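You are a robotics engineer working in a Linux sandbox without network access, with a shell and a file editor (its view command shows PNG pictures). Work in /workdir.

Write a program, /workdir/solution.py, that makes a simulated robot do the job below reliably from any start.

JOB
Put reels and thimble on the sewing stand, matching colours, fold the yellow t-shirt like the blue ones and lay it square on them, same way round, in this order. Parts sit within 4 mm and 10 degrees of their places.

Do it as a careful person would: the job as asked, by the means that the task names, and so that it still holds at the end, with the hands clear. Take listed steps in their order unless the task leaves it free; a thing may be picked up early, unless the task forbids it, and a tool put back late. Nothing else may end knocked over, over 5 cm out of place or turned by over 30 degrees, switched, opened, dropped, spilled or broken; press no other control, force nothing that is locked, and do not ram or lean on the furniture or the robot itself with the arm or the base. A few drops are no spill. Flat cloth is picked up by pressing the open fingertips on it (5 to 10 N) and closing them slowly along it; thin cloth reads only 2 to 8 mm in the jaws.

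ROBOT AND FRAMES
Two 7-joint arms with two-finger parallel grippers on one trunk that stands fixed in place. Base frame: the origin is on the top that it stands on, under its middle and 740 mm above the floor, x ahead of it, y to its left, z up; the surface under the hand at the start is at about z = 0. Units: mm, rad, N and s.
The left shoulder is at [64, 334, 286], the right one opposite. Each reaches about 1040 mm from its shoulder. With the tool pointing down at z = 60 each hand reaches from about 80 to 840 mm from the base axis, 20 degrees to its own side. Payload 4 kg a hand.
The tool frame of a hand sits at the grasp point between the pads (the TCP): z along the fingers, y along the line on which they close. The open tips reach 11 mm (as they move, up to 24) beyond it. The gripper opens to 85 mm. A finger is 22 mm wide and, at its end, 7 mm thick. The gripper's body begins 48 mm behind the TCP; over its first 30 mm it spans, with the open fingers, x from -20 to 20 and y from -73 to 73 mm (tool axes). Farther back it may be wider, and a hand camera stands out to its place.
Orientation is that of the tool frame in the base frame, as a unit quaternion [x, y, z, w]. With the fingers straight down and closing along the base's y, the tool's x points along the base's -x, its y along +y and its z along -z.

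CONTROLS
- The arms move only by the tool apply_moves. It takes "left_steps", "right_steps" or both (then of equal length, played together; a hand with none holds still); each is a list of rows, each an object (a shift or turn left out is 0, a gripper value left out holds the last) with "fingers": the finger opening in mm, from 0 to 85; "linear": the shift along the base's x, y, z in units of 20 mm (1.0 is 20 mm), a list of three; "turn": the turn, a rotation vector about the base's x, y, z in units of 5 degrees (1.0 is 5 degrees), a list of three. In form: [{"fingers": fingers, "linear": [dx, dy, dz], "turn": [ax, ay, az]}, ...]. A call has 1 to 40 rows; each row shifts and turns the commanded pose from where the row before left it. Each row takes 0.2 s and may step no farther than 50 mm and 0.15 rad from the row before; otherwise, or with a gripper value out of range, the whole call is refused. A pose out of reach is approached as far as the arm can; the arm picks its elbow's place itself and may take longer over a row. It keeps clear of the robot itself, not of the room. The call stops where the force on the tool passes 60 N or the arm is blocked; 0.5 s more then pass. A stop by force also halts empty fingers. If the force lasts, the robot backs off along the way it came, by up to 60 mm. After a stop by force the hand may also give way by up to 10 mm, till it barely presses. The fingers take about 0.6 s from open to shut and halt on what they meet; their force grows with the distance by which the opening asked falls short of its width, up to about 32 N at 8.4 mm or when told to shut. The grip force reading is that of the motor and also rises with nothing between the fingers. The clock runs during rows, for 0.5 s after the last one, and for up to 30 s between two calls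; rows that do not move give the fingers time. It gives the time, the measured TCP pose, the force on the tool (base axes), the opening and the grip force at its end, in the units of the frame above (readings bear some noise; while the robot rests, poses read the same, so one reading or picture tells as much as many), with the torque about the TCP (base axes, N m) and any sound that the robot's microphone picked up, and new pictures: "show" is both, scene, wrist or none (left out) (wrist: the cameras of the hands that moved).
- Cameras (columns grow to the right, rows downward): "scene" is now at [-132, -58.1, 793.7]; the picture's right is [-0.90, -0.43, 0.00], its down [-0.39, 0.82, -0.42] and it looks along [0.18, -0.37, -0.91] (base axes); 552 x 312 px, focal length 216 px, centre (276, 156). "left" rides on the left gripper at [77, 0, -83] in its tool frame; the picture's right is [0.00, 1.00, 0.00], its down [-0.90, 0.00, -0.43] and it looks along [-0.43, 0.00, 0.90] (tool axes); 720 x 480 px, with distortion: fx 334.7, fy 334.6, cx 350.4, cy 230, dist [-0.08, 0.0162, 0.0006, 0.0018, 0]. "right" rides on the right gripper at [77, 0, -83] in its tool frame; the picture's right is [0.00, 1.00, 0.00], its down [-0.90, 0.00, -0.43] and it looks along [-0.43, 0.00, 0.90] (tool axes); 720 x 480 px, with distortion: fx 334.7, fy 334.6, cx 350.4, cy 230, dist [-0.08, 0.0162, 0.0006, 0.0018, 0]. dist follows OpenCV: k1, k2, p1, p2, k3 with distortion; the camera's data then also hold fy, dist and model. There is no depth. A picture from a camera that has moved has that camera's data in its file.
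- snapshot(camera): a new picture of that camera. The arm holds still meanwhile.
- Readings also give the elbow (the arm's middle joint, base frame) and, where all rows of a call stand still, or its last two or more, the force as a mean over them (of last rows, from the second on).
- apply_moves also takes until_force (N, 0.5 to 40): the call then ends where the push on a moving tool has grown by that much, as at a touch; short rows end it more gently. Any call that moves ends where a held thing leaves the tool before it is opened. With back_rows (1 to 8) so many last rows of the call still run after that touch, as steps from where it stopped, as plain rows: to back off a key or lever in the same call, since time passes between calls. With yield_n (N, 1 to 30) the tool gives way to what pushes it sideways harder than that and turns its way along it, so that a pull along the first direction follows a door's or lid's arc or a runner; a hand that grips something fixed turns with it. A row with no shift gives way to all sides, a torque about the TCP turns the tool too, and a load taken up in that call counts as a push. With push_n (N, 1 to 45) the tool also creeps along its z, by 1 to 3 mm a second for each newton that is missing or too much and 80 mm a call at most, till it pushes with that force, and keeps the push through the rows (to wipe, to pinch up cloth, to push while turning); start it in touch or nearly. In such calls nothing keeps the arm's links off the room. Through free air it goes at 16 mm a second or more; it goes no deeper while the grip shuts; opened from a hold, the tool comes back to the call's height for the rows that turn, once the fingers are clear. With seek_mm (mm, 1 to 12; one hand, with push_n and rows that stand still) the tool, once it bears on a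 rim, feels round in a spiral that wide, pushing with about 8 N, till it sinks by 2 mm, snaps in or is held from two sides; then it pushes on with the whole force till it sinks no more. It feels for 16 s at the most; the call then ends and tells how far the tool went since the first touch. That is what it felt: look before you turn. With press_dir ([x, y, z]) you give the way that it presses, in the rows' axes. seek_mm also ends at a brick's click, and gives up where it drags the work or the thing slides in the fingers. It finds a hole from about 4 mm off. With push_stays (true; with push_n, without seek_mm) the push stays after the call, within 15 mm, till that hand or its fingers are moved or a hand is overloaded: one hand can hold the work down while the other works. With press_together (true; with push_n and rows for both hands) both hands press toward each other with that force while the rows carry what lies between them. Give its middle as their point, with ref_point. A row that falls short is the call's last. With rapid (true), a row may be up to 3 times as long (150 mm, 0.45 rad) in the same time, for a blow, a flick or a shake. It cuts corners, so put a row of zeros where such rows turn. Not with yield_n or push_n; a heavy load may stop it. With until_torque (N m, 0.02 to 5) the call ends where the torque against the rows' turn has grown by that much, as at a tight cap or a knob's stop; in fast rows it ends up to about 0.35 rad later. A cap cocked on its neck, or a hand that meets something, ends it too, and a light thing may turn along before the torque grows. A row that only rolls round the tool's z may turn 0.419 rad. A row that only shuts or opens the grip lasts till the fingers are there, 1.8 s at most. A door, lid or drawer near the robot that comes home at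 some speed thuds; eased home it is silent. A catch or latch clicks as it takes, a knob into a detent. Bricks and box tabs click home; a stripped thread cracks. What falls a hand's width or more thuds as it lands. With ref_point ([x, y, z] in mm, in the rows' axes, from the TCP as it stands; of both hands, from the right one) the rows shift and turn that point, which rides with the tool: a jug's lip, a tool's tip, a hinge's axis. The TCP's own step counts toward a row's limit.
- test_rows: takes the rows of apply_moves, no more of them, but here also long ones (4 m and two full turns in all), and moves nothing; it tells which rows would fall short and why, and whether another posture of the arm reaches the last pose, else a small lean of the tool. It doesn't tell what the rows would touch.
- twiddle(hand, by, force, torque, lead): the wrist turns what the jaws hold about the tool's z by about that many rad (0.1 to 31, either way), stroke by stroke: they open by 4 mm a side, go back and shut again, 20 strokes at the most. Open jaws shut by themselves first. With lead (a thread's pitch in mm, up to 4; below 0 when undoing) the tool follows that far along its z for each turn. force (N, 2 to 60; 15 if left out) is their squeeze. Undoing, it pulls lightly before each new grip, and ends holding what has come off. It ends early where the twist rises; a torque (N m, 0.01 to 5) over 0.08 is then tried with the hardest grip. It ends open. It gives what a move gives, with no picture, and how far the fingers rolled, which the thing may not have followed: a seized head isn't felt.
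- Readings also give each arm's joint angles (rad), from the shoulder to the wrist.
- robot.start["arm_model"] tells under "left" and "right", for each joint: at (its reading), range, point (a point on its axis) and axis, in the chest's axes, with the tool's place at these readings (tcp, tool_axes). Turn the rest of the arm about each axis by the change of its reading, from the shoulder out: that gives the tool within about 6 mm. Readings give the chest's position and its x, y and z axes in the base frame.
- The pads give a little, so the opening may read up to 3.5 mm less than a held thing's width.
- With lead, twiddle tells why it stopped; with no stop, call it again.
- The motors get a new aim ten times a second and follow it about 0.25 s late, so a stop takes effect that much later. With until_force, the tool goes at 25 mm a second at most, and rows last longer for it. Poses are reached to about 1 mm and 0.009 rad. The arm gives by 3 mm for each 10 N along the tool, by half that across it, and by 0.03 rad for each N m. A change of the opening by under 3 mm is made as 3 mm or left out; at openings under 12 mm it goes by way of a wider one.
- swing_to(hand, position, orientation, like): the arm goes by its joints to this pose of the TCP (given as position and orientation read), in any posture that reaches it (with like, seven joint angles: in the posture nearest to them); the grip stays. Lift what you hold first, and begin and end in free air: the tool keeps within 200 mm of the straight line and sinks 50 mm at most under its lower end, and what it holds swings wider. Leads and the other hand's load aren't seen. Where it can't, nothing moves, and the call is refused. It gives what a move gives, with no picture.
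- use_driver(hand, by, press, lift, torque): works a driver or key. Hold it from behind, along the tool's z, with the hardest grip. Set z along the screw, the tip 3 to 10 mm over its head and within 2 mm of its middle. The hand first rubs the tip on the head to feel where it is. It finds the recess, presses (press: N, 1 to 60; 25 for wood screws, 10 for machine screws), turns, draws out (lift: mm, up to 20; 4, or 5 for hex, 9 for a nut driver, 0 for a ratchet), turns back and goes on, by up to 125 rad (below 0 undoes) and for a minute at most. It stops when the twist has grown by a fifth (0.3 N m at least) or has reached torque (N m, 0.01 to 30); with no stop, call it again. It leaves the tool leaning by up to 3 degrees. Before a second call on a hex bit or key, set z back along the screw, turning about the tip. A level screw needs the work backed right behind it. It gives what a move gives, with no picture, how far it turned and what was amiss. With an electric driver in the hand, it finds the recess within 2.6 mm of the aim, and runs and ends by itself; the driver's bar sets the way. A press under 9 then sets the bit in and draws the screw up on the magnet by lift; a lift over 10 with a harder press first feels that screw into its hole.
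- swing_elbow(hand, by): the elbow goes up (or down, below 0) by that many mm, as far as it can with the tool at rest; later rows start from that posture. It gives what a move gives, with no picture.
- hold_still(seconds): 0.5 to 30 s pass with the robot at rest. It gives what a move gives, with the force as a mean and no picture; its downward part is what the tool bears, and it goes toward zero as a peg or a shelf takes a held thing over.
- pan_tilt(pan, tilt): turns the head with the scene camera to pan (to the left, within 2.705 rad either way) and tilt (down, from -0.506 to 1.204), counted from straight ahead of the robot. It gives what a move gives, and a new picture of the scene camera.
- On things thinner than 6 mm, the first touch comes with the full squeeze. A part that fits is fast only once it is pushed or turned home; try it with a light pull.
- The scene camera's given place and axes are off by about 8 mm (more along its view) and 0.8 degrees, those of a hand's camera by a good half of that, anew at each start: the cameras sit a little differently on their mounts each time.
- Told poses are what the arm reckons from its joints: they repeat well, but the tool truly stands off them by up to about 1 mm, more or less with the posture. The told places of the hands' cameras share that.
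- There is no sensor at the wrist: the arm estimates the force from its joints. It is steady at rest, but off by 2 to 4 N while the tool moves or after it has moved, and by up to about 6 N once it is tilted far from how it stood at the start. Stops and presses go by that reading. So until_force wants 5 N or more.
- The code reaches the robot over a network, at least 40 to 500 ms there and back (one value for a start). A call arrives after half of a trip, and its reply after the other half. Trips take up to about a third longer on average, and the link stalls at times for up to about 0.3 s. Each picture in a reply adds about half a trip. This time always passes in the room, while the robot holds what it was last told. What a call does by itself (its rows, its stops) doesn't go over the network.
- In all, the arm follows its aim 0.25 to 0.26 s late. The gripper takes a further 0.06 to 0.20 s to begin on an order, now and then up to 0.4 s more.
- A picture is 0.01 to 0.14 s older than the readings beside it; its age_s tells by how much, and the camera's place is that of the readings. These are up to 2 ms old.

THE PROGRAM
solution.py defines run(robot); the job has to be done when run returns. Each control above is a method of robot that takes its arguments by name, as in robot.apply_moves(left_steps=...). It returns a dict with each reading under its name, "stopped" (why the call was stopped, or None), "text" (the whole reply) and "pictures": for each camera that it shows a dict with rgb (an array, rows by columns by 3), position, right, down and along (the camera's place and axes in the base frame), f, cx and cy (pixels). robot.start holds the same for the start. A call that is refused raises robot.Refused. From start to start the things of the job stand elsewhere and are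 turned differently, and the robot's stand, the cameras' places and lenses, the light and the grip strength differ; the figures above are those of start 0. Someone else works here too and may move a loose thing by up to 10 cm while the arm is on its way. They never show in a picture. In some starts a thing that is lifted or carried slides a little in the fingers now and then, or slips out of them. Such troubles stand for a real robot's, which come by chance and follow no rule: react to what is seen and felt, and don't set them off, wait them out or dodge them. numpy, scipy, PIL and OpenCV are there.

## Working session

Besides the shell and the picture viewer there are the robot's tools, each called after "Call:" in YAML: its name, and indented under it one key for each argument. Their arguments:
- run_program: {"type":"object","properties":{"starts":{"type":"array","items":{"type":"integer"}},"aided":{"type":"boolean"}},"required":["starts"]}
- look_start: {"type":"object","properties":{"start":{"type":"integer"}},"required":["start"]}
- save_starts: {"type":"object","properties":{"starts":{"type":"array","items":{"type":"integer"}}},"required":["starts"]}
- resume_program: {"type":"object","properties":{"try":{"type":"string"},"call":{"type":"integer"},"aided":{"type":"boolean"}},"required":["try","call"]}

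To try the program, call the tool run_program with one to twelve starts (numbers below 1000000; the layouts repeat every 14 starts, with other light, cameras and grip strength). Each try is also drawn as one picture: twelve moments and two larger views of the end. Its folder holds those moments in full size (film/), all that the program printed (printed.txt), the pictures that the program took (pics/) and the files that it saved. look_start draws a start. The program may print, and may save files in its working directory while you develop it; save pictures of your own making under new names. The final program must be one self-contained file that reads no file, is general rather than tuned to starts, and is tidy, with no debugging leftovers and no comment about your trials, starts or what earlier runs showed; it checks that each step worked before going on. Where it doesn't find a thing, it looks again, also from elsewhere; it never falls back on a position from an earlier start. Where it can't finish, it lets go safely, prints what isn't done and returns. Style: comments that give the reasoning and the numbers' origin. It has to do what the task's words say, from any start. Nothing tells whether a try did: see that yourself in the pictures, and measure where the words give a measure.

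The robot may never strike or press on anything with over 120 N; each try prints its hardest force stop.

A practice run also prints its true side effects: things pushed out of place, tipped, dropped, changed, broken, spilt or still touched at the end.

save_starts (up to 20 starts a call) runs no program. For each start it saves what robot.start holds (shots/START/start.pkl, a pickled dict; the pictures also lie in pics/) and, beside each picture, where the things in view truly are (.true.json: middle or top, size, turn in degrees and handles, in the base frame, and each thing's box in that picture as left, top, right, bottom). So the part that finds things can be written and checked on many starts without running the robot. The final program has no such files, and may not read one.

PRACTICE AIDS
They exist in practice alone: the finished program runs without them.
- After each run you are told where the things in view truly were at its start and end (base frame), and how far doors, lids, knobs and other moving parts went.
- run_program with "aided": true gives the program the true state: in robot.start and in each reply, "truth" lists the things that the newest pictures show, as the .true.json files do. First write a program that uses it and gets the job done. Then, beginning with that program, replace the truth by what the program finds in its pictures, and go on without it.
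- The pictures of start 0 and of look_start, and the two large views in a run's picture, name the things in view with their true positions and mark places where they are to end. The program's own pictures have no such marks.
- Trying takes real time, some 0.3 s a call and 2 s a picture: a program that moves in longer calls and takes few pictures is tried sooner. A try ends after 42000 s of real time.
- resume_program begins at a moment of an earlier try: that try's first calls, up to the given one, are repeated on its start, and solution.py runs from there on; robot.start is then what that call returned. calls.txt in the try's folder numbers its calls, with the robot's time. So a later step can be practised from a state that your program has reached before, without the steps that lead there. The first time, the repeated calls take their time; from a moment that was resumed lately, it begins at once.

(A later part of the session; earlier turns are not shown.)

View /workdir/pics/all_scene.png

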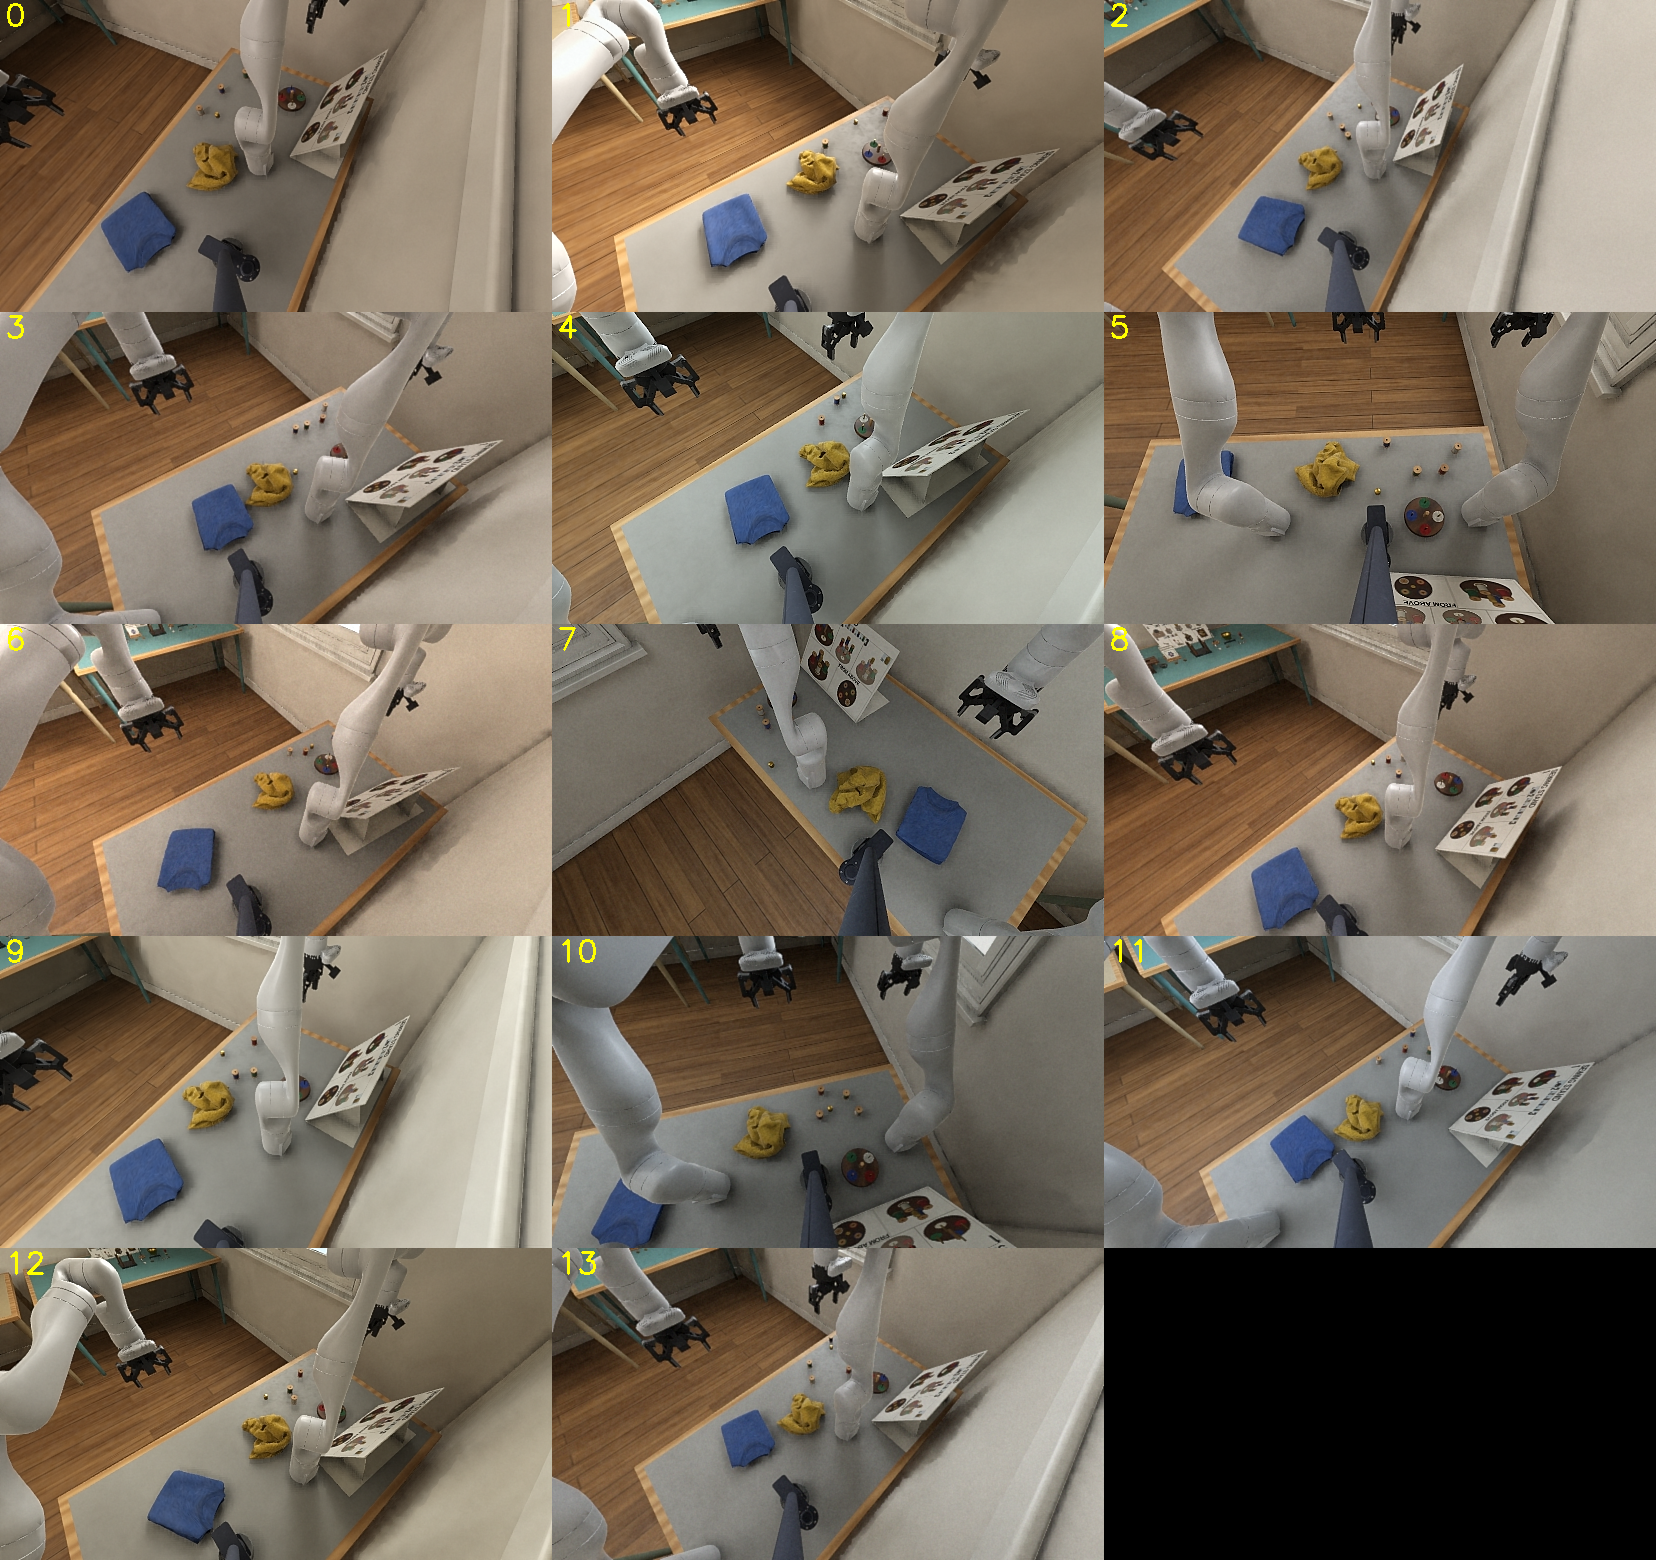

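```bash
cd /workdir && which gcc g++ cc clang; python3 -c "
import numpy,scipy,cv2,PIL;print(numpy.__version__,scipy.__version__,cv2.__version__,PIL.__version__)"
cat > solution.py <<'EOF'
import numpy as np, time, os, json
from scipy.spatial.transform import Rotation as Rot

def down(yaw=0.0, pitch=0.0):
    return Rot.from_euler('z', yaw, degrees=True) * Rot.from_euler('y', -pitch, degrees=True) * Rot.from_quat([0, 1, 0, 0])

def run(robot):
    st = [robot.start]
    print(os.getcwd(), os.listdir('.'))
    def go(hand, p, R, show='none'):
        s = st[0]
        p0 = np.array(s[hand + '_position']); R0 = Rot.from_quat(s[hand + '_orientation'])
        d = np.array(p) - p0; w = (R * R0.inv()).as_rotvec()
        n = int(max(1, np.ceil(np.linalg.norm(d) / 45), np.ceil(np.linalg.norm(w) / 0.14)))
        rows = [dict(linear=list(d / n / 20), turn=list(np.degrees(w) / n / 5))] * n
        t = time.time()
        r = robot.apply_moves(**{hand + '_steps': rows}, show=show)
        print('go', hand, p, 'real', round(time.time() - t, 1), 'sim', r['time_s'], r['stopped'], r[hand + '_position'])
        st[0] = r
        return r
    r = go('right', [200, -640, 330], down(0, 0), 'wrist')
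    print(r['text']); print({k: v for k, v in r.items() if k not in ('pictures', 'text')})
    r = go('right', [250, -640, 330], down(0, -70), 'wrist')
    r = go('right', [150, -640, 300], down(0, -70), 'wrist')
    r = go('right', [200, -670, 250], down(0, -25), 'wrist')
    r = go('right', [110, -670, 130], down(0, 0), 'wrist')
    r = go('right', [340, -450, 130], down(0, 0), 'wrist')
    r = go('right', [335, -450, 70], down(0, 0), 'wrist')
    r = go('right', [335, -600, 300], down(0, 0), 'none')
    r = go('left', [350, 64, 250], down(0, -25), 'wrist')
    r = go('left', [250, -240, 250], down(0, -25), 'wrist')
    t = time.time()
    r = robot.pan_tilt(pan=-0.3, tilt=1.1)
    print(r['text'], time.time() - t)
    t = time.time()
    r = robot.hold_still(seconds=5)
    print(r['text'], time.time() - t)
    t = time.time()
    r = robot.test_rows(left_steps=[dict(linear=[50, 0, 0])])
    print(r, time.time() - t)
    r = robot.snapshot(camera='left')
    print({k: v for k, v in r.items() if k not in ('pictures',)}, time.time() - t)
EOF
```

```text
2.3.5 1.16.1 4.12.0 12.3.0
which: no gcc in (/usr/local/sbin:/usr/local/bin:/usr/sbin:/usr/bin:/sbin:/bin)
which: no g++ in (/usr/local/sbin:/usr/local/bin:/usr/sbin:/usr/bin:/sbin:/bin)
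which: no cc in (/usr/local/sbin:/usr/local/bin:/usr/sbin:/usr/bin:/sbin:/bin)
which: no clang in (/usr/local/sbin:/usr/local/bin:/usr/sbin:/usr/bin:/sbin:/bin)
```

Call:
run_program:
  starts: [0]
  aided: true

```text
start 0: the program ran to its end; ended at 32 s after 14 calls; force stops 0; side effects: none; picture: runs/003_start0/film.png
truly, at the start (base frame, mm): sewing stand middle [76.0, -673.0, 31.0], turned 161.0 degrees; green thread reel middle [327.0, -705.0, 19.0], turned -4.0 degrees; blue thread reel middle [381.0, -575.0, 19.0], turned -59.0 degrees; red thread reel middle [173.0, -440.0, 19.0], turned -121.0 degrees; white thread reel middle [402.0, -435.0, 19.0], turned -100.0 degrees; brass thimble middle [328.0, -450.0, 12.0], turned 49.0 degrees; yellow t-shirt middle [204.0, -246.0, 33.0], its own corners (two of the hem, then the upper outer ends) [[182.0, -308.0, 2.0], [208.0, -286.0, 1.0], [206.0, -171.0, 1.0], [208.0, -329.0, 1.0]], the middle of its top edge [159.0, -279.0, 30.0], 21% lying open; leaflet middle [-140.0, -614.0, 133.0], turned 87.0 degrees; folded blue t-shirt middle [307.0, 64.0, 31.0], turned 69.0 degrees; folded blue t-shirt middle [312.0, 67.0, 10.0], turned 66.0 degrees
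truly, at the end (base frame, mm): sewing stand middle [76.0, -673.0, 31.0], turned 161.0 degrees; green thread reel middle [327.0, -705.0, 19.0], turned -4.0 degrees; blue thread reel middle [381.0, -575.0, 19.0], turned -59.0 degrees; red thread reel middle [173.0, -440.0, 19.0], turned -121.0 degrees; white thread reel middle [402.0, -435.0, 19.0], turned -100.0 degrees; brass thimble middle [328.0, -450.0, 12.0], turned 49.0 degrees; yellow t-shirt middle [204.0, -246.0, 33.0], its own corners (two of the hem, then the upper outer ends) [[182.0, -308.0, 2.0], [208.0, -286.0, 1.0], [206.0, -171.0, 1.0], [208.0, -329.0, 1.0]], the middle of its top edge [159.0, -279.0, 30.0], 21% lying open; folded blue t-shirt middle [307.0, 64.0, 31.0], turned 69.0 degrees; folded blue t-shirt middle [312.0, 67.0, 10.0], turned 66.0 degrees
ame': 'red thread reel', 'centre': [173.0, -440.0, 19.0], 'size': [28.0, 28.0, 38.0], 'yaw': -121.0, 'tilt': 0, 'foot_top_z': [0.0, 38.0]}, {'name': 'white thread reel', 'centre': [402.0, -435.0, 19.0], 'size': [28.0, 28.0, 38.0], 'yaw': -100.0, 'tilt': 0, 'foot_top_z': [0.0, 38.0]}, {'name': 'brass thimble', 'centre': [328.0, -450.0, 12.0], 'size': [20.0, 20.0, 23.0], 'yaw': 49.0, 'tilt': 0, 'foot_top_z': [0.0, 23.0]}, {'name': 'yellow t-shirt', 'centre': [204.0, -246.0, 33.0], 'corners': [[114.0, -214.0, 44.0], [203.0, -356.0, 8.0], [327.0, -294.0, 2.0], [267.0, -133.0, 3.0]], 'top_z': 107.0, 'own_corners': [[182.0, -308.0, 2.0], [208.0, -286.0, 1.0], [206.0, -171.0, 1.0], [208.0, -329.0, 1.0]], 'lies_open': 0.21, 'neck': [159.0, -279.0, 30.0]}, {'name': 'folded blue t-shirt', 'centre': [307.0, 64.0, 31.0], 'size': [189.0, 229.0, 21.0], 'yaw': 69.0, 'tilt': 0, 'foot_top_z': [21.0, 42.0]}, {'name': 'folded blue t-shirt', 'centre': [312.0, 67.0,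 10.0], 'size': [189.0, 229.0, 21.0], 'yaw': 66.0, 'tilt': 0, 'foot_top_z': [-2.0, 22.0]}], 'pictures': {}} 0.3630549907684326
{'stopped': None, 'text': 'taken', 'taken': '', 'truth': [{'name': 'sewing stand', 'centre': [76.0, -673.0, 31.0], 'size': [134.0, 134.0, 62.0], 'yaw': 161.0, 'tilt': 0, 'foot_top_z': [0.0, 62.0]}, {'name': 'blue thread reel', 'centre': [381.0, -575.0, 19.0], 'size': [28.0, 28.0, 38.0], 'yaw': -59.0, 'tilt': 0, 'foot_top_z': [0.0, 38.0]}, {'name': 'red thread reel', 'centre': [173.0, -440.0, 19.0], 'size': [28.0, 28.0, 38.0], 'yaw': -121.0, 'tilt': 0, 'foot_top_z': [0.0, 38.0]}, {'name': 'white thread reel', 'centre': [402.0, -435.0, 19.0], 'size': [28.0, 28.0, 38.0], 'yaw': -100.0, 'tilt': 0, 'foot_top_z': [0.0, 38.0]}, {'name': 'brass thimble', 'centre': [328.0, -450.0, 12.0], 'size': [20.0, 20.0, 23.0], 'yaw': 49.0, 'tilt': 0, 'foot_top_z': [0.0, 23.0]}, {'name': 'yellow t-shirt', 'centre': [204.0, -246.0, 33.0], 'corners': [[114.0, -214.0, 44.0], [203.0, -356.0, 8.0], [327.0, -294.0, 2.0], [267.0, -133.0, 3.0]], 'top_z': 107.0, 'own_corners': [[182.0, -308.0, 2.0], [208.0, -286.0, 1.0], [206.0, -171.0, 1.0], [208.0, -329.0, 1.0]], 'lies_open': 0.21, 'neck': [159.0, -279.0, 30.0]}, {'name': 'folded blue t-shirt', 'centre': [307.0, 64.0, 31.0], 'size': [189.0, 229.0, 21.0], 'yaw': 69.0, 'tilt': 0, 'foot_top_z': [21.0, 42.0]}, {'name': 'folded blue t-shirt', 'centre': [312.0, 67.0, 10.0], 'size': [189.0, 229.0, 21.0], 'yaw': 66.0, 'tilt': 0, 'foot_top_z': [-2.0, 22.0]}]} 0.9516255855560303
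```

```bash
cd /workdir; ls -R runs/003_start0 | head -80; cut -c1-600 runs/003_start0/printed.txt; cat runs/003_start0/calls.txt | cut -c1-200
```

```text
runs/003_start0:
calls.txt
film
film.png
pics
printed.txt
solution.py

runs/003_start0/film:
00_0s.png
01_6s.png
02_6s.png
03_12s.png
04_17s.png
05_17s.png
06_24s.png
07_24s.png
08_26s.png
09_31s.png
10_31s.png
11_32s.png

runs/003_start0/pics:
000_left.json
000_left.png
000_right.json
000_right.png
000_scene.json
000_scene.png
001_right.json
001_right.png
002_right.json
002_right.png
004_right.json
004_right.png
005_right.json
005_right.png
006_right.json
006_right.png
008_right.json
008_right.png
009_right.json
009_right.png
012_left.json
012_left.png
013_left.json
013_left.png
015_scene.json
015_scene.png
019_left.json
019_left.png
/workdir/runs/003_start0 ['.link', 'solution.py', 'printed.txt', 'pics']
go right [200, -640, 330] real 2.1 sim 2.4 None [200.6, -641.3, 330.0]
time_s: 2.4
left_position: [454.4, -72.1, 372.3]
left_orientation: [0.0, 1.0, 0.0, 0.0]
left_ft_force: [0.2, 0.1, 0.0]
left_ft_torque: [-0.01, 0.03, -0.02]
left_grip_width: 85.2
left_grasp_force: 0.1
left_joint angles: [0.836, 0.648, 0.117, 0.73, -0.072, 1.768, 2.384]
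left_elbow: [235.0, 144.8, 621.0]
right_position: [200.6, -641.3, 330.0]
right_orientation: [-0.001, 1.0, 0.0, -0.001]
right_ft_force: [-0.9, 0.7, -0.8]
right_ft_torque: [-0.27, -0.15, -0.01]
right_grip_width: 85.2
right_grasp_force: 0.1
right_joint angles: [-0.958, 0.077, 0.208, 1.705, -0.014, 1.361, -1.97]
right_elbow: [75.1, -361.0, 704.9]
right joints allow a turn about the tool's z of: [1.047, -5.061]
chest position: [-0.1, -0.1, 285.7]
chest axes: [[1.0, 0.0, 0.0], [0.0, 1.0, 0.0], [0.0, 0.0, 1.0]]
head pan, tilt: [-1.122, 1.143]
{'stopped': None, 'time_s': 2.4, 'left_position': [454.4, -72.1, 372.3], 'left_orientation': [0.0, 1.0, 0.0, 0.0], 'left_ft_force': [0.2, 0.1, 0.0], 'left_ft_torque': [-0.01, 0.03, -0.02], 'left_grip_width': 85.2, 'left_grasp_force': 0.1, 'left_joint angles': [0.836, 0.648, 0.117, 0.73, -0.072, 1.768, 2.384], 'left_elbow': [235.0, 144.8, 621.0], 'right_position': [200.6, -641.3, 330.0], 'right_orientation': [-0.001, 1.0, 0.0, -0.001], 'right_ft_force': [-0.9, 0.7, -0.8], 'right_ft_torque': [-0.27, -0.15, -0.01], 'right_grip_width': 85.2, 'right_grasp_force': 0.1, 'right_joint angles': [-0.958,
go right [250, -640, 330] real 2.4 sim 5.7 None [249.0, -639.2, 329.7]
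go right [150, -640, 300] real 1.7 sim 7.8 None [150.4, -640.0, 300.0]
go right [200, -670, 250] real 1.7 sim 10.0 None [201.2, -670.0, 250.7]
go right [110, -670, 130] real 1.5 sim 11.7 None [109.6, -670.5, 130.0]
go right [340, -450, 130] real 2.3 sim 14.8 None [339.6, -450.3, 129.4]
go right [335, -450, 70] real 1.6 sim 16.8 None [335.2, -449.1, 70.6]
go right [335, -600, 300] real 1.3 sim 18.9 None [335.4, -600.0, 300.4]
go left [350, 64, 250] real 1.7 sim 20.7 None [349.4, 63.9, 250.1]
go left [250, -240, 250] real 2.4 sim 23.8 None [251.1, -240.0, 250.3]
time_s: 25.6
left_position: [251.2, -239.9, 250.6]
left_orientation: [-0.001, 0.976, 0.002, -0.217]
left_ft_force: [2.5, -0.3, 0.1]
left_ft_torque: [-0.17, 0.17, 0.04]
left_grip_width: 85.2
left_grasp_force: 0.0
left_joint angles: [1.052, 0.948, -0.01, 0.627, -0.377, 1.782, 2.04]
left_elbow: [234.2, 35.9, 532.1]
right_position: [335.6, -600.0, 300.0]
right_orientation: [0.001, 1.0, -0.003, -0.001]
right_ft_force: [0.9, 0.1, -1.0]
right_ft_torque: [0.02, 0.14, 0.03]
right_grip_width: 85.2
right_grasp_force: 0.1
right_joint angles: [-0.623, 0.197, 0.187, 1.662, -0.031, 1.283, -2.328]
right_elbow: [125.1, -383.1, 698.2]
chest position: [-0.1, -0.1, 285.7]
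chest axes: [[1.0, 0.0, 0.0], [0.0, 1.0, 0.0], [0.0, 0.0, 1.0]]
head pan, tilt: [-0.302, 1.098] 1.2669188976287842
time_s: 31.4
left_position: [251.2, -239.9, 250.6]
left_orientation: [-0.001, 0.976, 0.002, -0.217]
left_ft_force: [2.5, -0.4, 0.0]
left_mean force: [2.51, -0.38, 0.06]
left_ft_torque: [-0.15, 0.18, 0.03]
left_grip_width: 85.2
left_grasp_force: 0.0
left_joint angles: [1.052, 0.948, -0.01, 0.627, -0.377, 1.782, 2.04]
left_elbow: [234.2, 35.9, 532.1]
right_position: [335.6, -600.1, 300.0]
right_orientation: [0.001, 1.0, -0.003, -0.001]
right_ft_force: [0.8, 0.2, -0.8]
right_mean force: [0.78, 0.22, -0.98]
right_ft_torque: [0.01, 0.13, 0.03]
right_grip_width: 85.2
right_grasp_force: 0.0
right_joint angles: [-0.623, 0.197, 0.187, 1.662, -0.031, 1.283, -2.328]
right_elbow: [125.1, -383.1, 698.2]
chest position: [-0.1, -0.1, 285.7]
chest axes: [[1.0, 0.0, 0.0], [0.0, 1.0, 0.0], [0.0, 0.0, 1.0]]
head pan, tilt: [-0.302, 1.098] 3.1493091583251953
{'stopped': None, 'text': 'left hand would fall short: row 1 (row 1: joint 6 at its end (1 is at the shoulder); short by 933.0 mm and 0.0 rad; no clear posture reaches the last pose from here)', 'left hand would fall short': 'row 1 (row 1: joint 6 at its end (1 is at the shoulder); short by 933.0 mm and 0.0 rad; no clear posture reaches the last pose from here)', 'truth': [{'name': 'sewing stand', 'centre': [76.0, -673.0, 31.0], 'size': [134.0, 134.0, 62.0], 'yaw': 161.0, 'tilt': 0, 'foot_top_z': [0.0, 62.0]}, {'name': 'blue thread reel', 'centre': [381.0, -575.0, 19.0], 'size': [28.0, 28.0, 3
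{'stopped': None, 'text': 'taken', 'taken': '', 'truth': [{'name': 'sewing stand', 'centre': [76.0, -673.0, 31.0], 'size': [134.0, 134.0, 62.0], 'yaw': 161.0, 'tilt': 0, 'foot_top_z': [0.0, 62.0]}, {'name': 'blue thread reel', 'centre': [381.0, -575.0, 19.0], 'size': [28.0, 28.0, 38.0], 'yaw': -59.0, 'tilt': 0, 'foot_top_z': [0.0, 38.0]}, {'name': 'red thread reel', 'centre': [173.0, -440.0, 19.0], 'size': [28.0, 28.0, 38.0], 'yaw': -121.0, 'tilt': 0, 'foot_top_z': [0.0, 38.0]}, {'name': 'white thread reel', 'centre': [402.0, -435.0, 19.0], 'size': [28.0, 28.0, 38.0], 'yaw': -100.0, 'tilt': 0,
1 2.4 s apply_moves
2 5.7 s apply_moves
3 7.8 s apply_moves
4 10.0 s apply_moves
5 11.7 s apply_moves
6 14.8 s apply_moves
7 16.8 s apply_moves
8 18.9 s apply_moves
9 20.7 s apply_moves
10 23.8 s apply_moves
11 25.6 s pan_tilt
12 31.4 s hold_still
13 31.6 s test_rows
14 31.8 s snapshot
```

View /workdir/runs/003_start0/film.png

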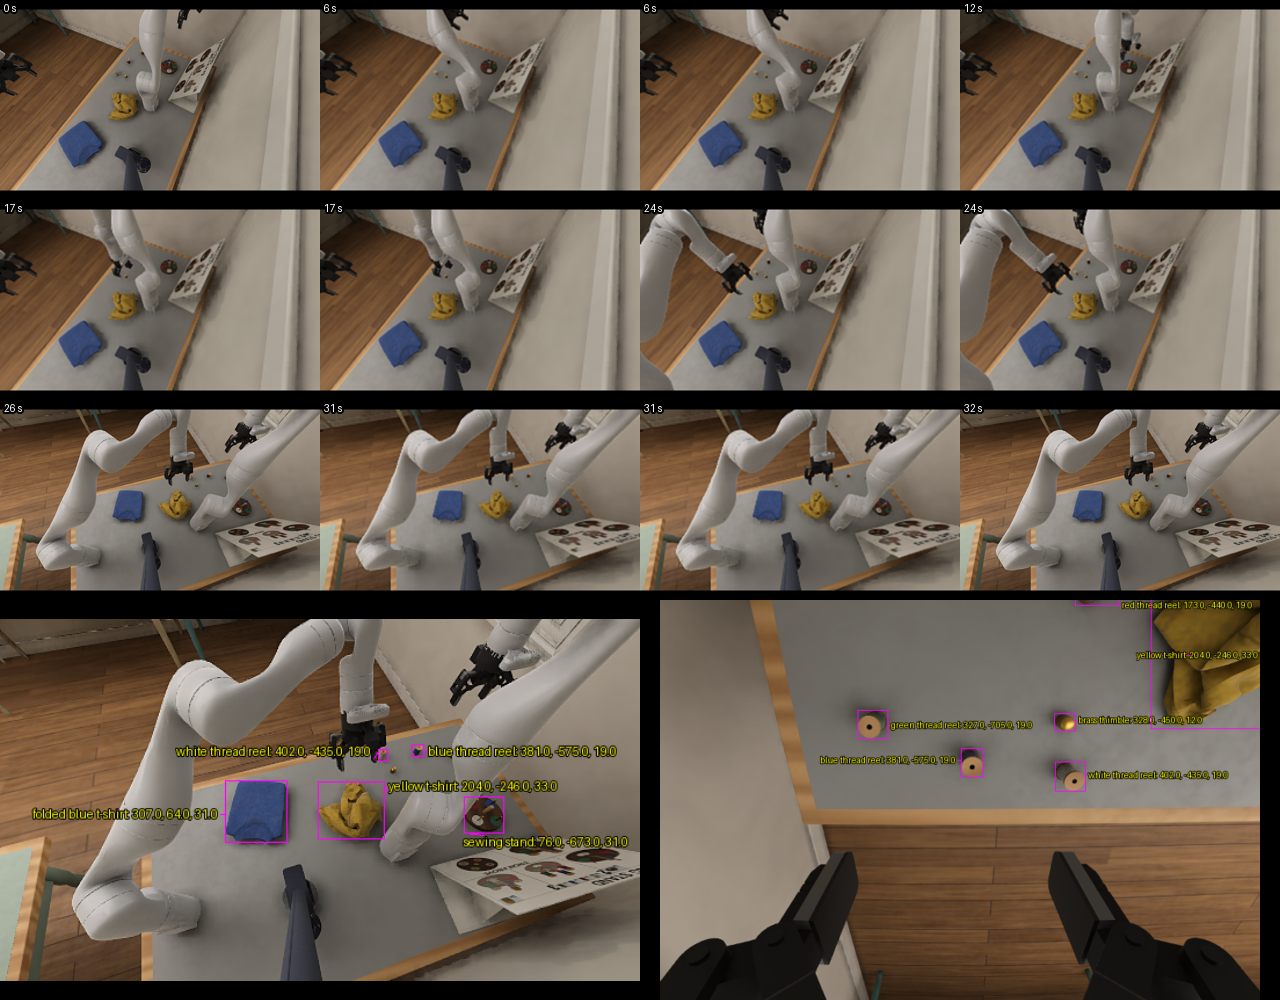

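```bash
cd /workdir && mkdir -p tools && cat > tools/mont.py <<'EOF'
#!/usr/bin/env python3
"""mont.py out cols scale files..."""
import sys, cv2, numpy as np, os
out, cols, scale = sys.argv[1], int(sys.argv[2]), float(sys.argv[3])
ims=[]
for f in sys.argv[4:]:
    im=cv2.imread(f)
    if im is None: continue
    ims.append((f,im))
W=max(i.shape[1] for _,i in ims); H=max(i.shape[0] for _,i in ims)
W=int(W*scale); H=int(H*scale)
T=[]
for f,im in ims:
    s=min(W/im.shape[1],H/im.shape[0])
    im=cv2.resize(im,(int(im.shape[1]*s),int(im.shape[0]*s)),interpolation=cv2.INTER_AREA if s<1 else cv2.INTER_CUBIC)
    t=np.zeros((H,W,3),np.uint8); t[:im.shape[0],:im.shape[1]]=im
    parts=f.split('/')
    lab=os.path.basename(f)[:-4]
    if os.environ.get('LONG'): lab=[p for p in parts if 'start' in p or p.isdigit()][0]+' '+lab
    cv2.putText(t,lab,(3,13),0,0.45,(0,0,0),3); cv2.putText(t,lab,(3,13),0,0.45,(255,255,255),1)
    T.append(t)
while len(T)%cols: T.append(np.zeros((H,W,3),np.uint8))
cv2.imwrite(out,np.vstack([np.hstack(T[i:i+cols]) for i in range(0,len(T),cols)]))
EOF
chmod +x tools/mont.py; cd runs/003_start0/pics; ../../../tools/mont.py /workdir/pics/m.png 2 1 004_right.png 006_right.png 008_right.png 009_right.png 012_left.png 013_left.png
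```

```text
(no output)
```

View /workdir/pics/m.png

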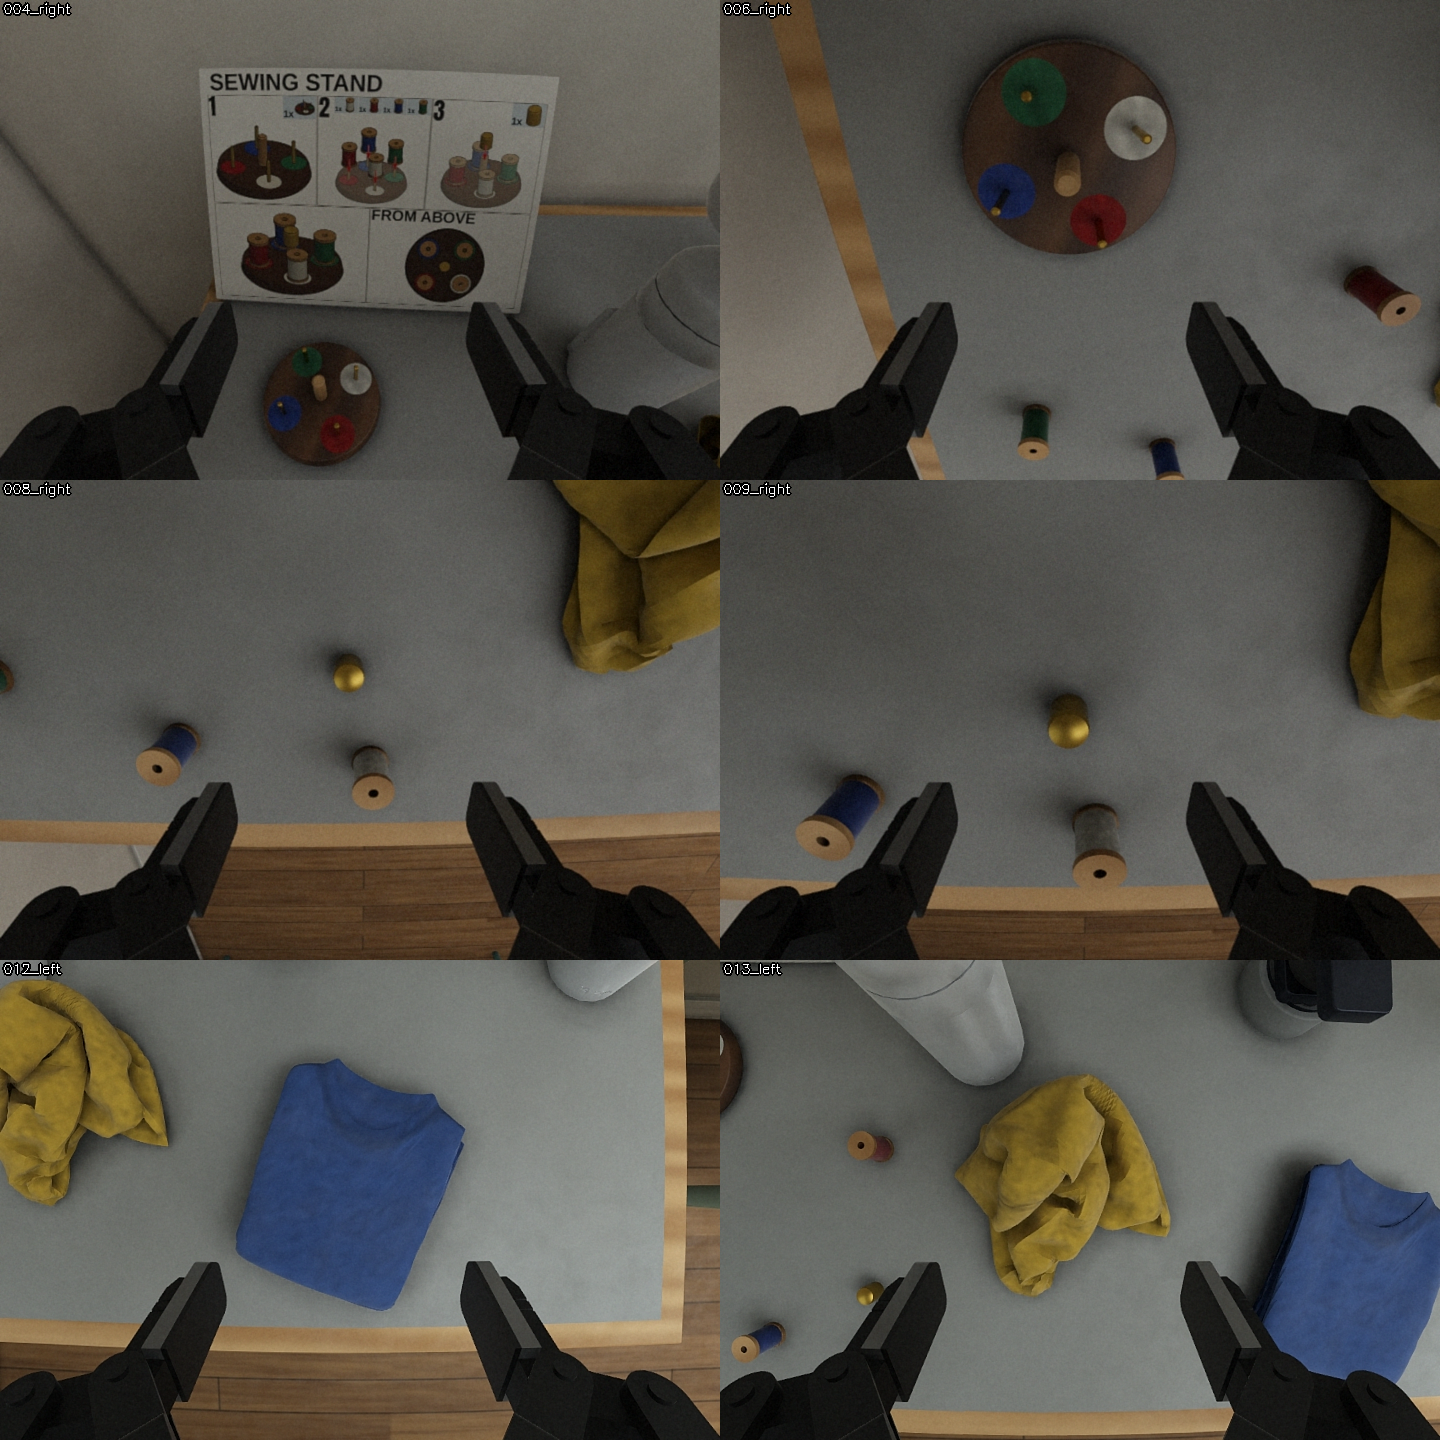

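```bash
mkdir -p /workdir/src /workdir/exp && cd /workdir && cat > src/dev.py <<'EOF'
import numpy as np, time, os, json, pickle, cv2
from scipy.spatial.transform import Rotation as Rot
np.set_printoptions(precision=1, suppress=True, linewidth=160)
A = lambda *v: np.array(v, float)
HANDS = ('left', 'right')

def unit(v):
    v = np.asarray(v, float); return v / (np.linalg.norm(v) + 1e-12)

def down(yaw=0.0, pitch=0.0, roll=0.0):
    """fingers down; camera on the side opposite to heading yaw; pitch>0 swings the fingers toward the heading"""
    return (Rot.from_euler('z', yaw, degrees=True) * Rot.from_euler('y', -pitch, degrees=True)
            * Rot.from_quat([0, 1, 0, 0]) * Rot.from_euler('z', roll, degrees=True))

class Arm:
    def __init__(s, m, chest):
        s.q0 = np.array(m['at']); s.rng = np.array(m['range'])
        s.pt = np.array(m['point']) + chest; s.ax = np.array([unit(a) for a in m['axis']])
        s.tcp = np.array(m['tcp']) + chest; s.R = np.array(m['tool_axes']).T
    def fk(s, q):
        R = np.eye(3); t = np.zeros(3); P = []; Z = []
        Rs = Rot.from_rotvec(s.ax * (np.asarray(q) - s.q0)[:, None]).as_matrix()
        for i in range(7):
            P.append(R @ s.pt[i] + t); Z.append(R @ s.ax[i])
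            t = R @ (s.pt[i] - Rs[i] @ s.pt[i]) + t; R = R @ Rs[i]
        return R @ s.tcp + t, R @ s.R, np.array(P), np.array(Z)

class Rig:
    def __init__(s, robot):
        s.r = robot; s.st = dict(robot.start); s.truth = {}; s.n = 0; s.t0 = time.time(); s.k = 0
        s.note(robot.start)
    def note(s, r):
        s.st.update({k: v for k, v in r.items() if k != 'pictures'})
        for t in r.get('truth', []):
            if t['name'] == 'folded blue t-shirt' and t['centre'][2] < 20: continue
            s.truth[t['name']] = t
        return r
    def pos(s, h): return np.array(s.st[h + '_position'], float)
    def rot(s, h): return Rot.from_quat(s.st[h + '_orientation'])
    def q(s, h): return np.array(s.st[h + '_joint angles'])
    def width(s, h): return s.st[h + '_grip_width']
    def force(s, h): return np.array(s.st[h + '_ft_force'])
    def call(s, name, **kw):
        t = time.time(); t1 = s.st['time_s']
        r = s.note(getattr(s.r, name)(**kw)); s.n += 1
        hs = [h for h in HANDS if h + '_steps' in kw or kw.get('hand') == h]
        extra = [l for l in r['text'].split('\n') if not l.startswith(('time_s', 'left_', 'right_', 'chest', 'head', 'taken')) and 'joints allow' not in l]
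        print(f"#{s.n} {name} sim {s.st['time_s']:.1f} (+{s.st['time_s']-t1:.1f}) real +{time.time()-t:.1f}",
              *[f"{h[0]}: {s.pos(h)} w {s.width(h)} F {s.force(h)} q {np.round(s.q(h),2).tolist()}" for h in hs], r['stopped'] or '', extra or '', flush=True)
        return r
    def rows(s, h, way, counts):
        p0, R0 = s.pos(h), s.rot(h); out = []
        for (p, R, f), n in zip(way, counts):
            d = p - p0; w = (R * R0.inv()).as_rotvec()
            row = dict(linear=(d / n / 20).tolist(), turn=(np.degrees(w) / n / 5).tolist())
            if f is not None: row['fingers'] = float(f)
            out += [row] * n; p0, R0 = p, R
        return out
    def move(s, step=45, turn=0.14, minrows=1, **kw):
        """move(left=[(p,R,f),...], right=...)"""
        ways = {}
        for h in HANDS:
            w = kw.pop(h, None)
            if w is None: continue
            if isinstance(w, tuple): w = [w]
            p0, R0 = s.pos(h), s.rot(h); L = []
            for e in w:
                e = tuple(e) + (None,) * (3 - len(e))
                p0 = p0 if e[0] is None else np.array(e[0], float); R0 = R0 if e[1] is None else e[1]
                L.append((p0, R0, e[2]))
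            ways[h] = L
        N = len(next(iter(ways.values()))); counts = [minrows] * N
        for h, L in ways.items():
            p0, R0 = s.pos(h), s.rot(h)
            for i, (p, R, f) in enumerate(L):
                counts[i] = int(max(counts[i], np.ceil(np.linalg.norm(p - p0) / step), np.ceil((R * R0.inv()).magnitude() / turn)))
                p0, R0 = p, R
        rows = {h: s.rows(h, L, counts) for h, L in ways.items()}
        for i in range(0, sum(counts), 40):
            r = s.call('apply_moves', **{h + '_steps': v[i:i + 40] for h, v in rows.items()}, **kw)
            if r['stopped']: break
        return r
    def go(s, h, p=None, R=None, f=None, **kw): return s.move(**{h: (p, R, f)}, **kw)
    def fingers(s, h, f, n=1, **kw):
        hs = HANDS if h == 'both' else [h]
        return s.call('apply_moves', **{k + '_steps': [dict(fingers=float(x)) for x in np.linspace(min(85, s.width(k)), f, n + 1)[1:]] for k in hs}, **kw)
    def swing(s, h, p, R, like=None):
        kw = {} if like is None else dict(like=list(map(float, like)))
        return s.call('swing_to', hand=h, position=list(map(float, p)), orientation=R.as_quat().tolist(), **kw)
    def keep(s, pic, cam, tag):
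        s.k += 1; name = f'v{s.k:03d}_{cam}_{tag}'
        cv2.imwrite(name + '.png', pic['rgb'][..., ::-1])
        json.dump(dict(cam={k: (v.tolist() if hasattr(v, 'tolist') else v) for k, v in pic.items() if k != 'rgb'}, truth=s.truth, call=s.n,
                       st={k: v for k, v in s.st.items() if k.startswith(('left', 'right'))}), open(name + '.json', 'w'))
        return pic
    def snap(s, cam, tag=''):
        return s.keep(s.call('snapshot', camera=cam)['pictures'][cam], cam, tag)
    def head(s, pan, tilt, tag=''):
        return s.keep(s.call('pan_tilt', pan=pan, tilt=tilt)['pictures']['scene'], 'scene', tag)
    def shirt(s):
        t = s.truth.get('yellow t-shirt'); print('   SHIRT', {k: t[k] for k in t if k not in ('name', 'box')}); return t
EOF
cat > tools/mk.sh <<'EOF'
#!/bin/bash
cd /workdir; cat "$@" > solution.py; python3 -m py_compile solution.py && echo built
EOF
chmod +x tools/mk.sh
cat > exp/e1.py <<'EOF'

def run(robot):
    g = Rig(robot)
    t = g.shirt(); c = np.array(t['centre'])
    g.head(-0.45, 0.8)
    g.go('right', [c[0], c[1], 200], down(0), 60)
    g.snap('right')
    g.go('right', [c[0], c[1], 50], step=15)
    g.snap('right')
    g.fingers('right', 0, 4)
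    g.snap('right')
    g.go('right', [c[0], c[1], 250], step=25)
    g.snap('scene'); g.shirt()
    g.go('right', [420, -150, 650], down(30, 75), step=25)
    g.snap('scene'); g.shirt()
    g.swing('left', [450, 130, 400], down(-90, 60))
    g.snap('left'); g.shirt()
    g.call('hold_still', seconds=2)
    g.snap('scene'); g.shirt()
EOF
tools/mk.sh src/dev.py exp/e1.py
```

```text
built
```

Call:
run_program:
  starts: [9]
  aided: true

```text
start 9: the program ran to its end; ended at 38 s after 15 calls; force stops 0; side effects: mended tee is still touched; picture: runs/004_start9/film.png
truly, at the start (base frame, mm): sewing stand middle [121.0, -562.0, 31.0], turned 94.0 degrees; green thread reel middle [297.0, -531.0, 19.0], turned 175.0 degrees; blue thread reel middle [355.0, -482.0, 19.0], turned 116.0 degrees; red thread reel middle [406.0, -682.0, 19.0], turned 169.0 degrees; white thread reel middle [397.0, -800.0, 19.0], turned 21.0 degrees; brass thimble middle [485.0, -548.0, 12.0], turned -42.0 degrees; yellow t-shirt middle [354.0, -326.0, 33.0], its own corners (two of the hem, then the upper outer ends) [[364.0, -392.0, 2.0], [376.0, -361.0, 1.0], [321.0, -260.0, 1.0], [397.0, -398.0, 1.0]], the middle of its top edge [329.0, -377.0, 31.0], 21% lying open; leaflet middle [-82.0, -668.0, 133.0], turned 90.0 degrees; folded blue t-shirt middle [330.0, -2.0, 31.0], turned 69.0 degrees; folded blue t-shirt middle [336.0, 1.0, 10.0], turned 66.0 degrees
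truly, at the end (base frame, mm): sewing stand middle [121.0, -562.0, 31.0], turned 94.0 degrees; green thread reel middle [297.0, -531.0, 19.0], turned 175.0 degrees; blue thread reel middle [355.0, -482.0, 19.0], turned 116.0 degrees; red thread reel middle [406.0, -682.0, 19.0], turned 169.0 degrees; white thread reel middle [397.0, -800.0, 19.0], turned 21.0 degrees; brass thimble middle [485.0, -548.0, 12.0], turned -42.0 degrees; yellow t-shirt middle [454.0, -126.0, 563.0], its own corners (two of the hem, then the upper outer ends) [[508.0, -90.0, 487.0], [471.0, -87.0, 441.0], [404.0, -94.0, 381.0], [511.0, -104.0, 610.0]], the middle of its top edge [498.0, -172.0, 560.0], 12% lying open; folded blue t-shirt middle [330.0, -2.0, 31.0], turned 69.0 degrees; folded blue t-shirt middle [336.0, 1.0, 10.0], turned 66.0 degrees
.5 (+1.5) real +1.2  
#2 apply_moves sim 5.3 (+3.8) real +2.2 r: [ 355.1 -326.5  200. ] w 60.0 F [ 0.5  0.1 -0.2] q [0.48, 0.11, 0.53, 2.14, -0.07, 0.91, -3.06]  
#3 snapshot sim 5.3 (+0.0) real +0.8  
#4 apply_moves sim 8.7 (+3.4) real +11.6 r: [ 353.3 -326.5   50.3] w 60.4 F [0.  1.4 1.6] q [0.25, 0.49, 0.32, 2.35, -0.44, 0.35, -2.7]  
#5 snapshot sim 8.7 (+0.0) real +3.0  
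#6 apply_moves sim 12.9 (+4.2) real +50.6 r: [ 353.3 -326.2   51.7] w 10.4 F [ 1.  -0.9  3.3] q [0.26, 0.49, 0.33, 2.35, -0.44, 0.36, -2.7]  
#7 snapshot sim 12.9 (+0.0) real +4.8  
#8 apply_moves sim 16.1 (+3.2) real +34.1 r: [ 354.3 -326.7  248.4] w 9.6 F [ 1.6 -0.7 -0.9] q [1.2, 0.04, 1.26, 2.05, -0.05, 1.09, -3.06]  
#9 snapshot sim 16.1 (+0.0) real +3.1  
   SHIRT {'centre': [348.0, -327.0, 148.0], 'corners': [[273.0, -302.0, 2.0], [303.0, -408.0, 102.0], [458.0, -338.0, 81.0], [430.0, -259.0, 60.0]], 'top_z': 258.0, 'own_corners': [[387.0, -344.0, 41.0], [373.0, -327.0, 17.0], [278.0, -316.0, 1.0], [398.0, -343.0, 133.0]], 'lies_open': 0.14, 'neck': [329.0, -351.0, 164.0]}
#10 apply_moves sim 22.8 (+6.7) real +67.2 r: [ 419.2 -150.4  650.4] w 9.2 F [1.9 1.9 0.5] q [2.14, 0.65, 2.89, 1.84, -1.37, 1.38, -2.01]  
#11 snapshot sim 22.8 (+0.0) real +3.6  
   SHIRT {'centre': [454.0, -129.0, 564.0], 'corners': [[402.0, -87.0, 388.0], [427.0, -200.0, 496.0], [513.0, -184.0, 507.0], [545.0, -76.0, 543.0]], 'top_z': 683.0, 'own_corners': [[509.0, -97.0, 486.0], [469.0, -109.0, 441.0], [400.0, -101.0, 382.0], [512.0, -105.0, 610.0]], 'lies_open': 0.12, 'neck': [499.0, -171.0, 560.0]}
#12 swing_to sim 34.3 (+11.5) real +126.0 l: [450.  130.1 400.5] w 85.2 F [ 0.   2.6 -0.8] q [-0.16, 0.27, 0.03, 1.75, -1.03, 1.5, -1.09]  
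#13 snapshot sim 34.3 (+0.0) real +3.8  
   SHIRT {'centre': [454.0, -126.0, 563.0], 'corners': [[406.0, -80.0, 387.0], [425.0, -197.0, 495.0], [511.0, -187.0, 507.0], [543.0, -76.0, 542.0]], 'top_z': 682.0, 'own_corners': [[508.0, -90.0, 487.0], [471.0, -87.0, 441.0], [405.0, -94.0, 381.0], [511.0, -104.0, 610.0]], 'lies_open': 0.13, 'neck': [498.0, -172.0, 560.0]}
#14 hold_still sim 37.5 (+3.2) real +32.9  
#15 snapshot sim 37.5 (+0.0) real +3.4  
   SHIRT {'centre': [454.0, -126.0, 563.0], 'corners': [[406.0, -80.0, 387.0], [425.0, -197.0, 495.0], [511.0, -187.0, 507.0], [543.0, -76.0, 542.0]], 'top_z': 682.0, 'own_corners': [[508.0, -90.0, 487.0], [471.0, -87.0, 441.0], [404.0, -94.0, 381.0], [511.0, -104.0, 610.0]], 'lies_open': 0.13, 'neck': [498.0, -172.0, 560.0]}
```

```bash
cd /workdir/runs/004_start9; ../../tools/mont.py /workdir/pics/m.png 3 0.8 v*.png
```

```text
(no output)
```

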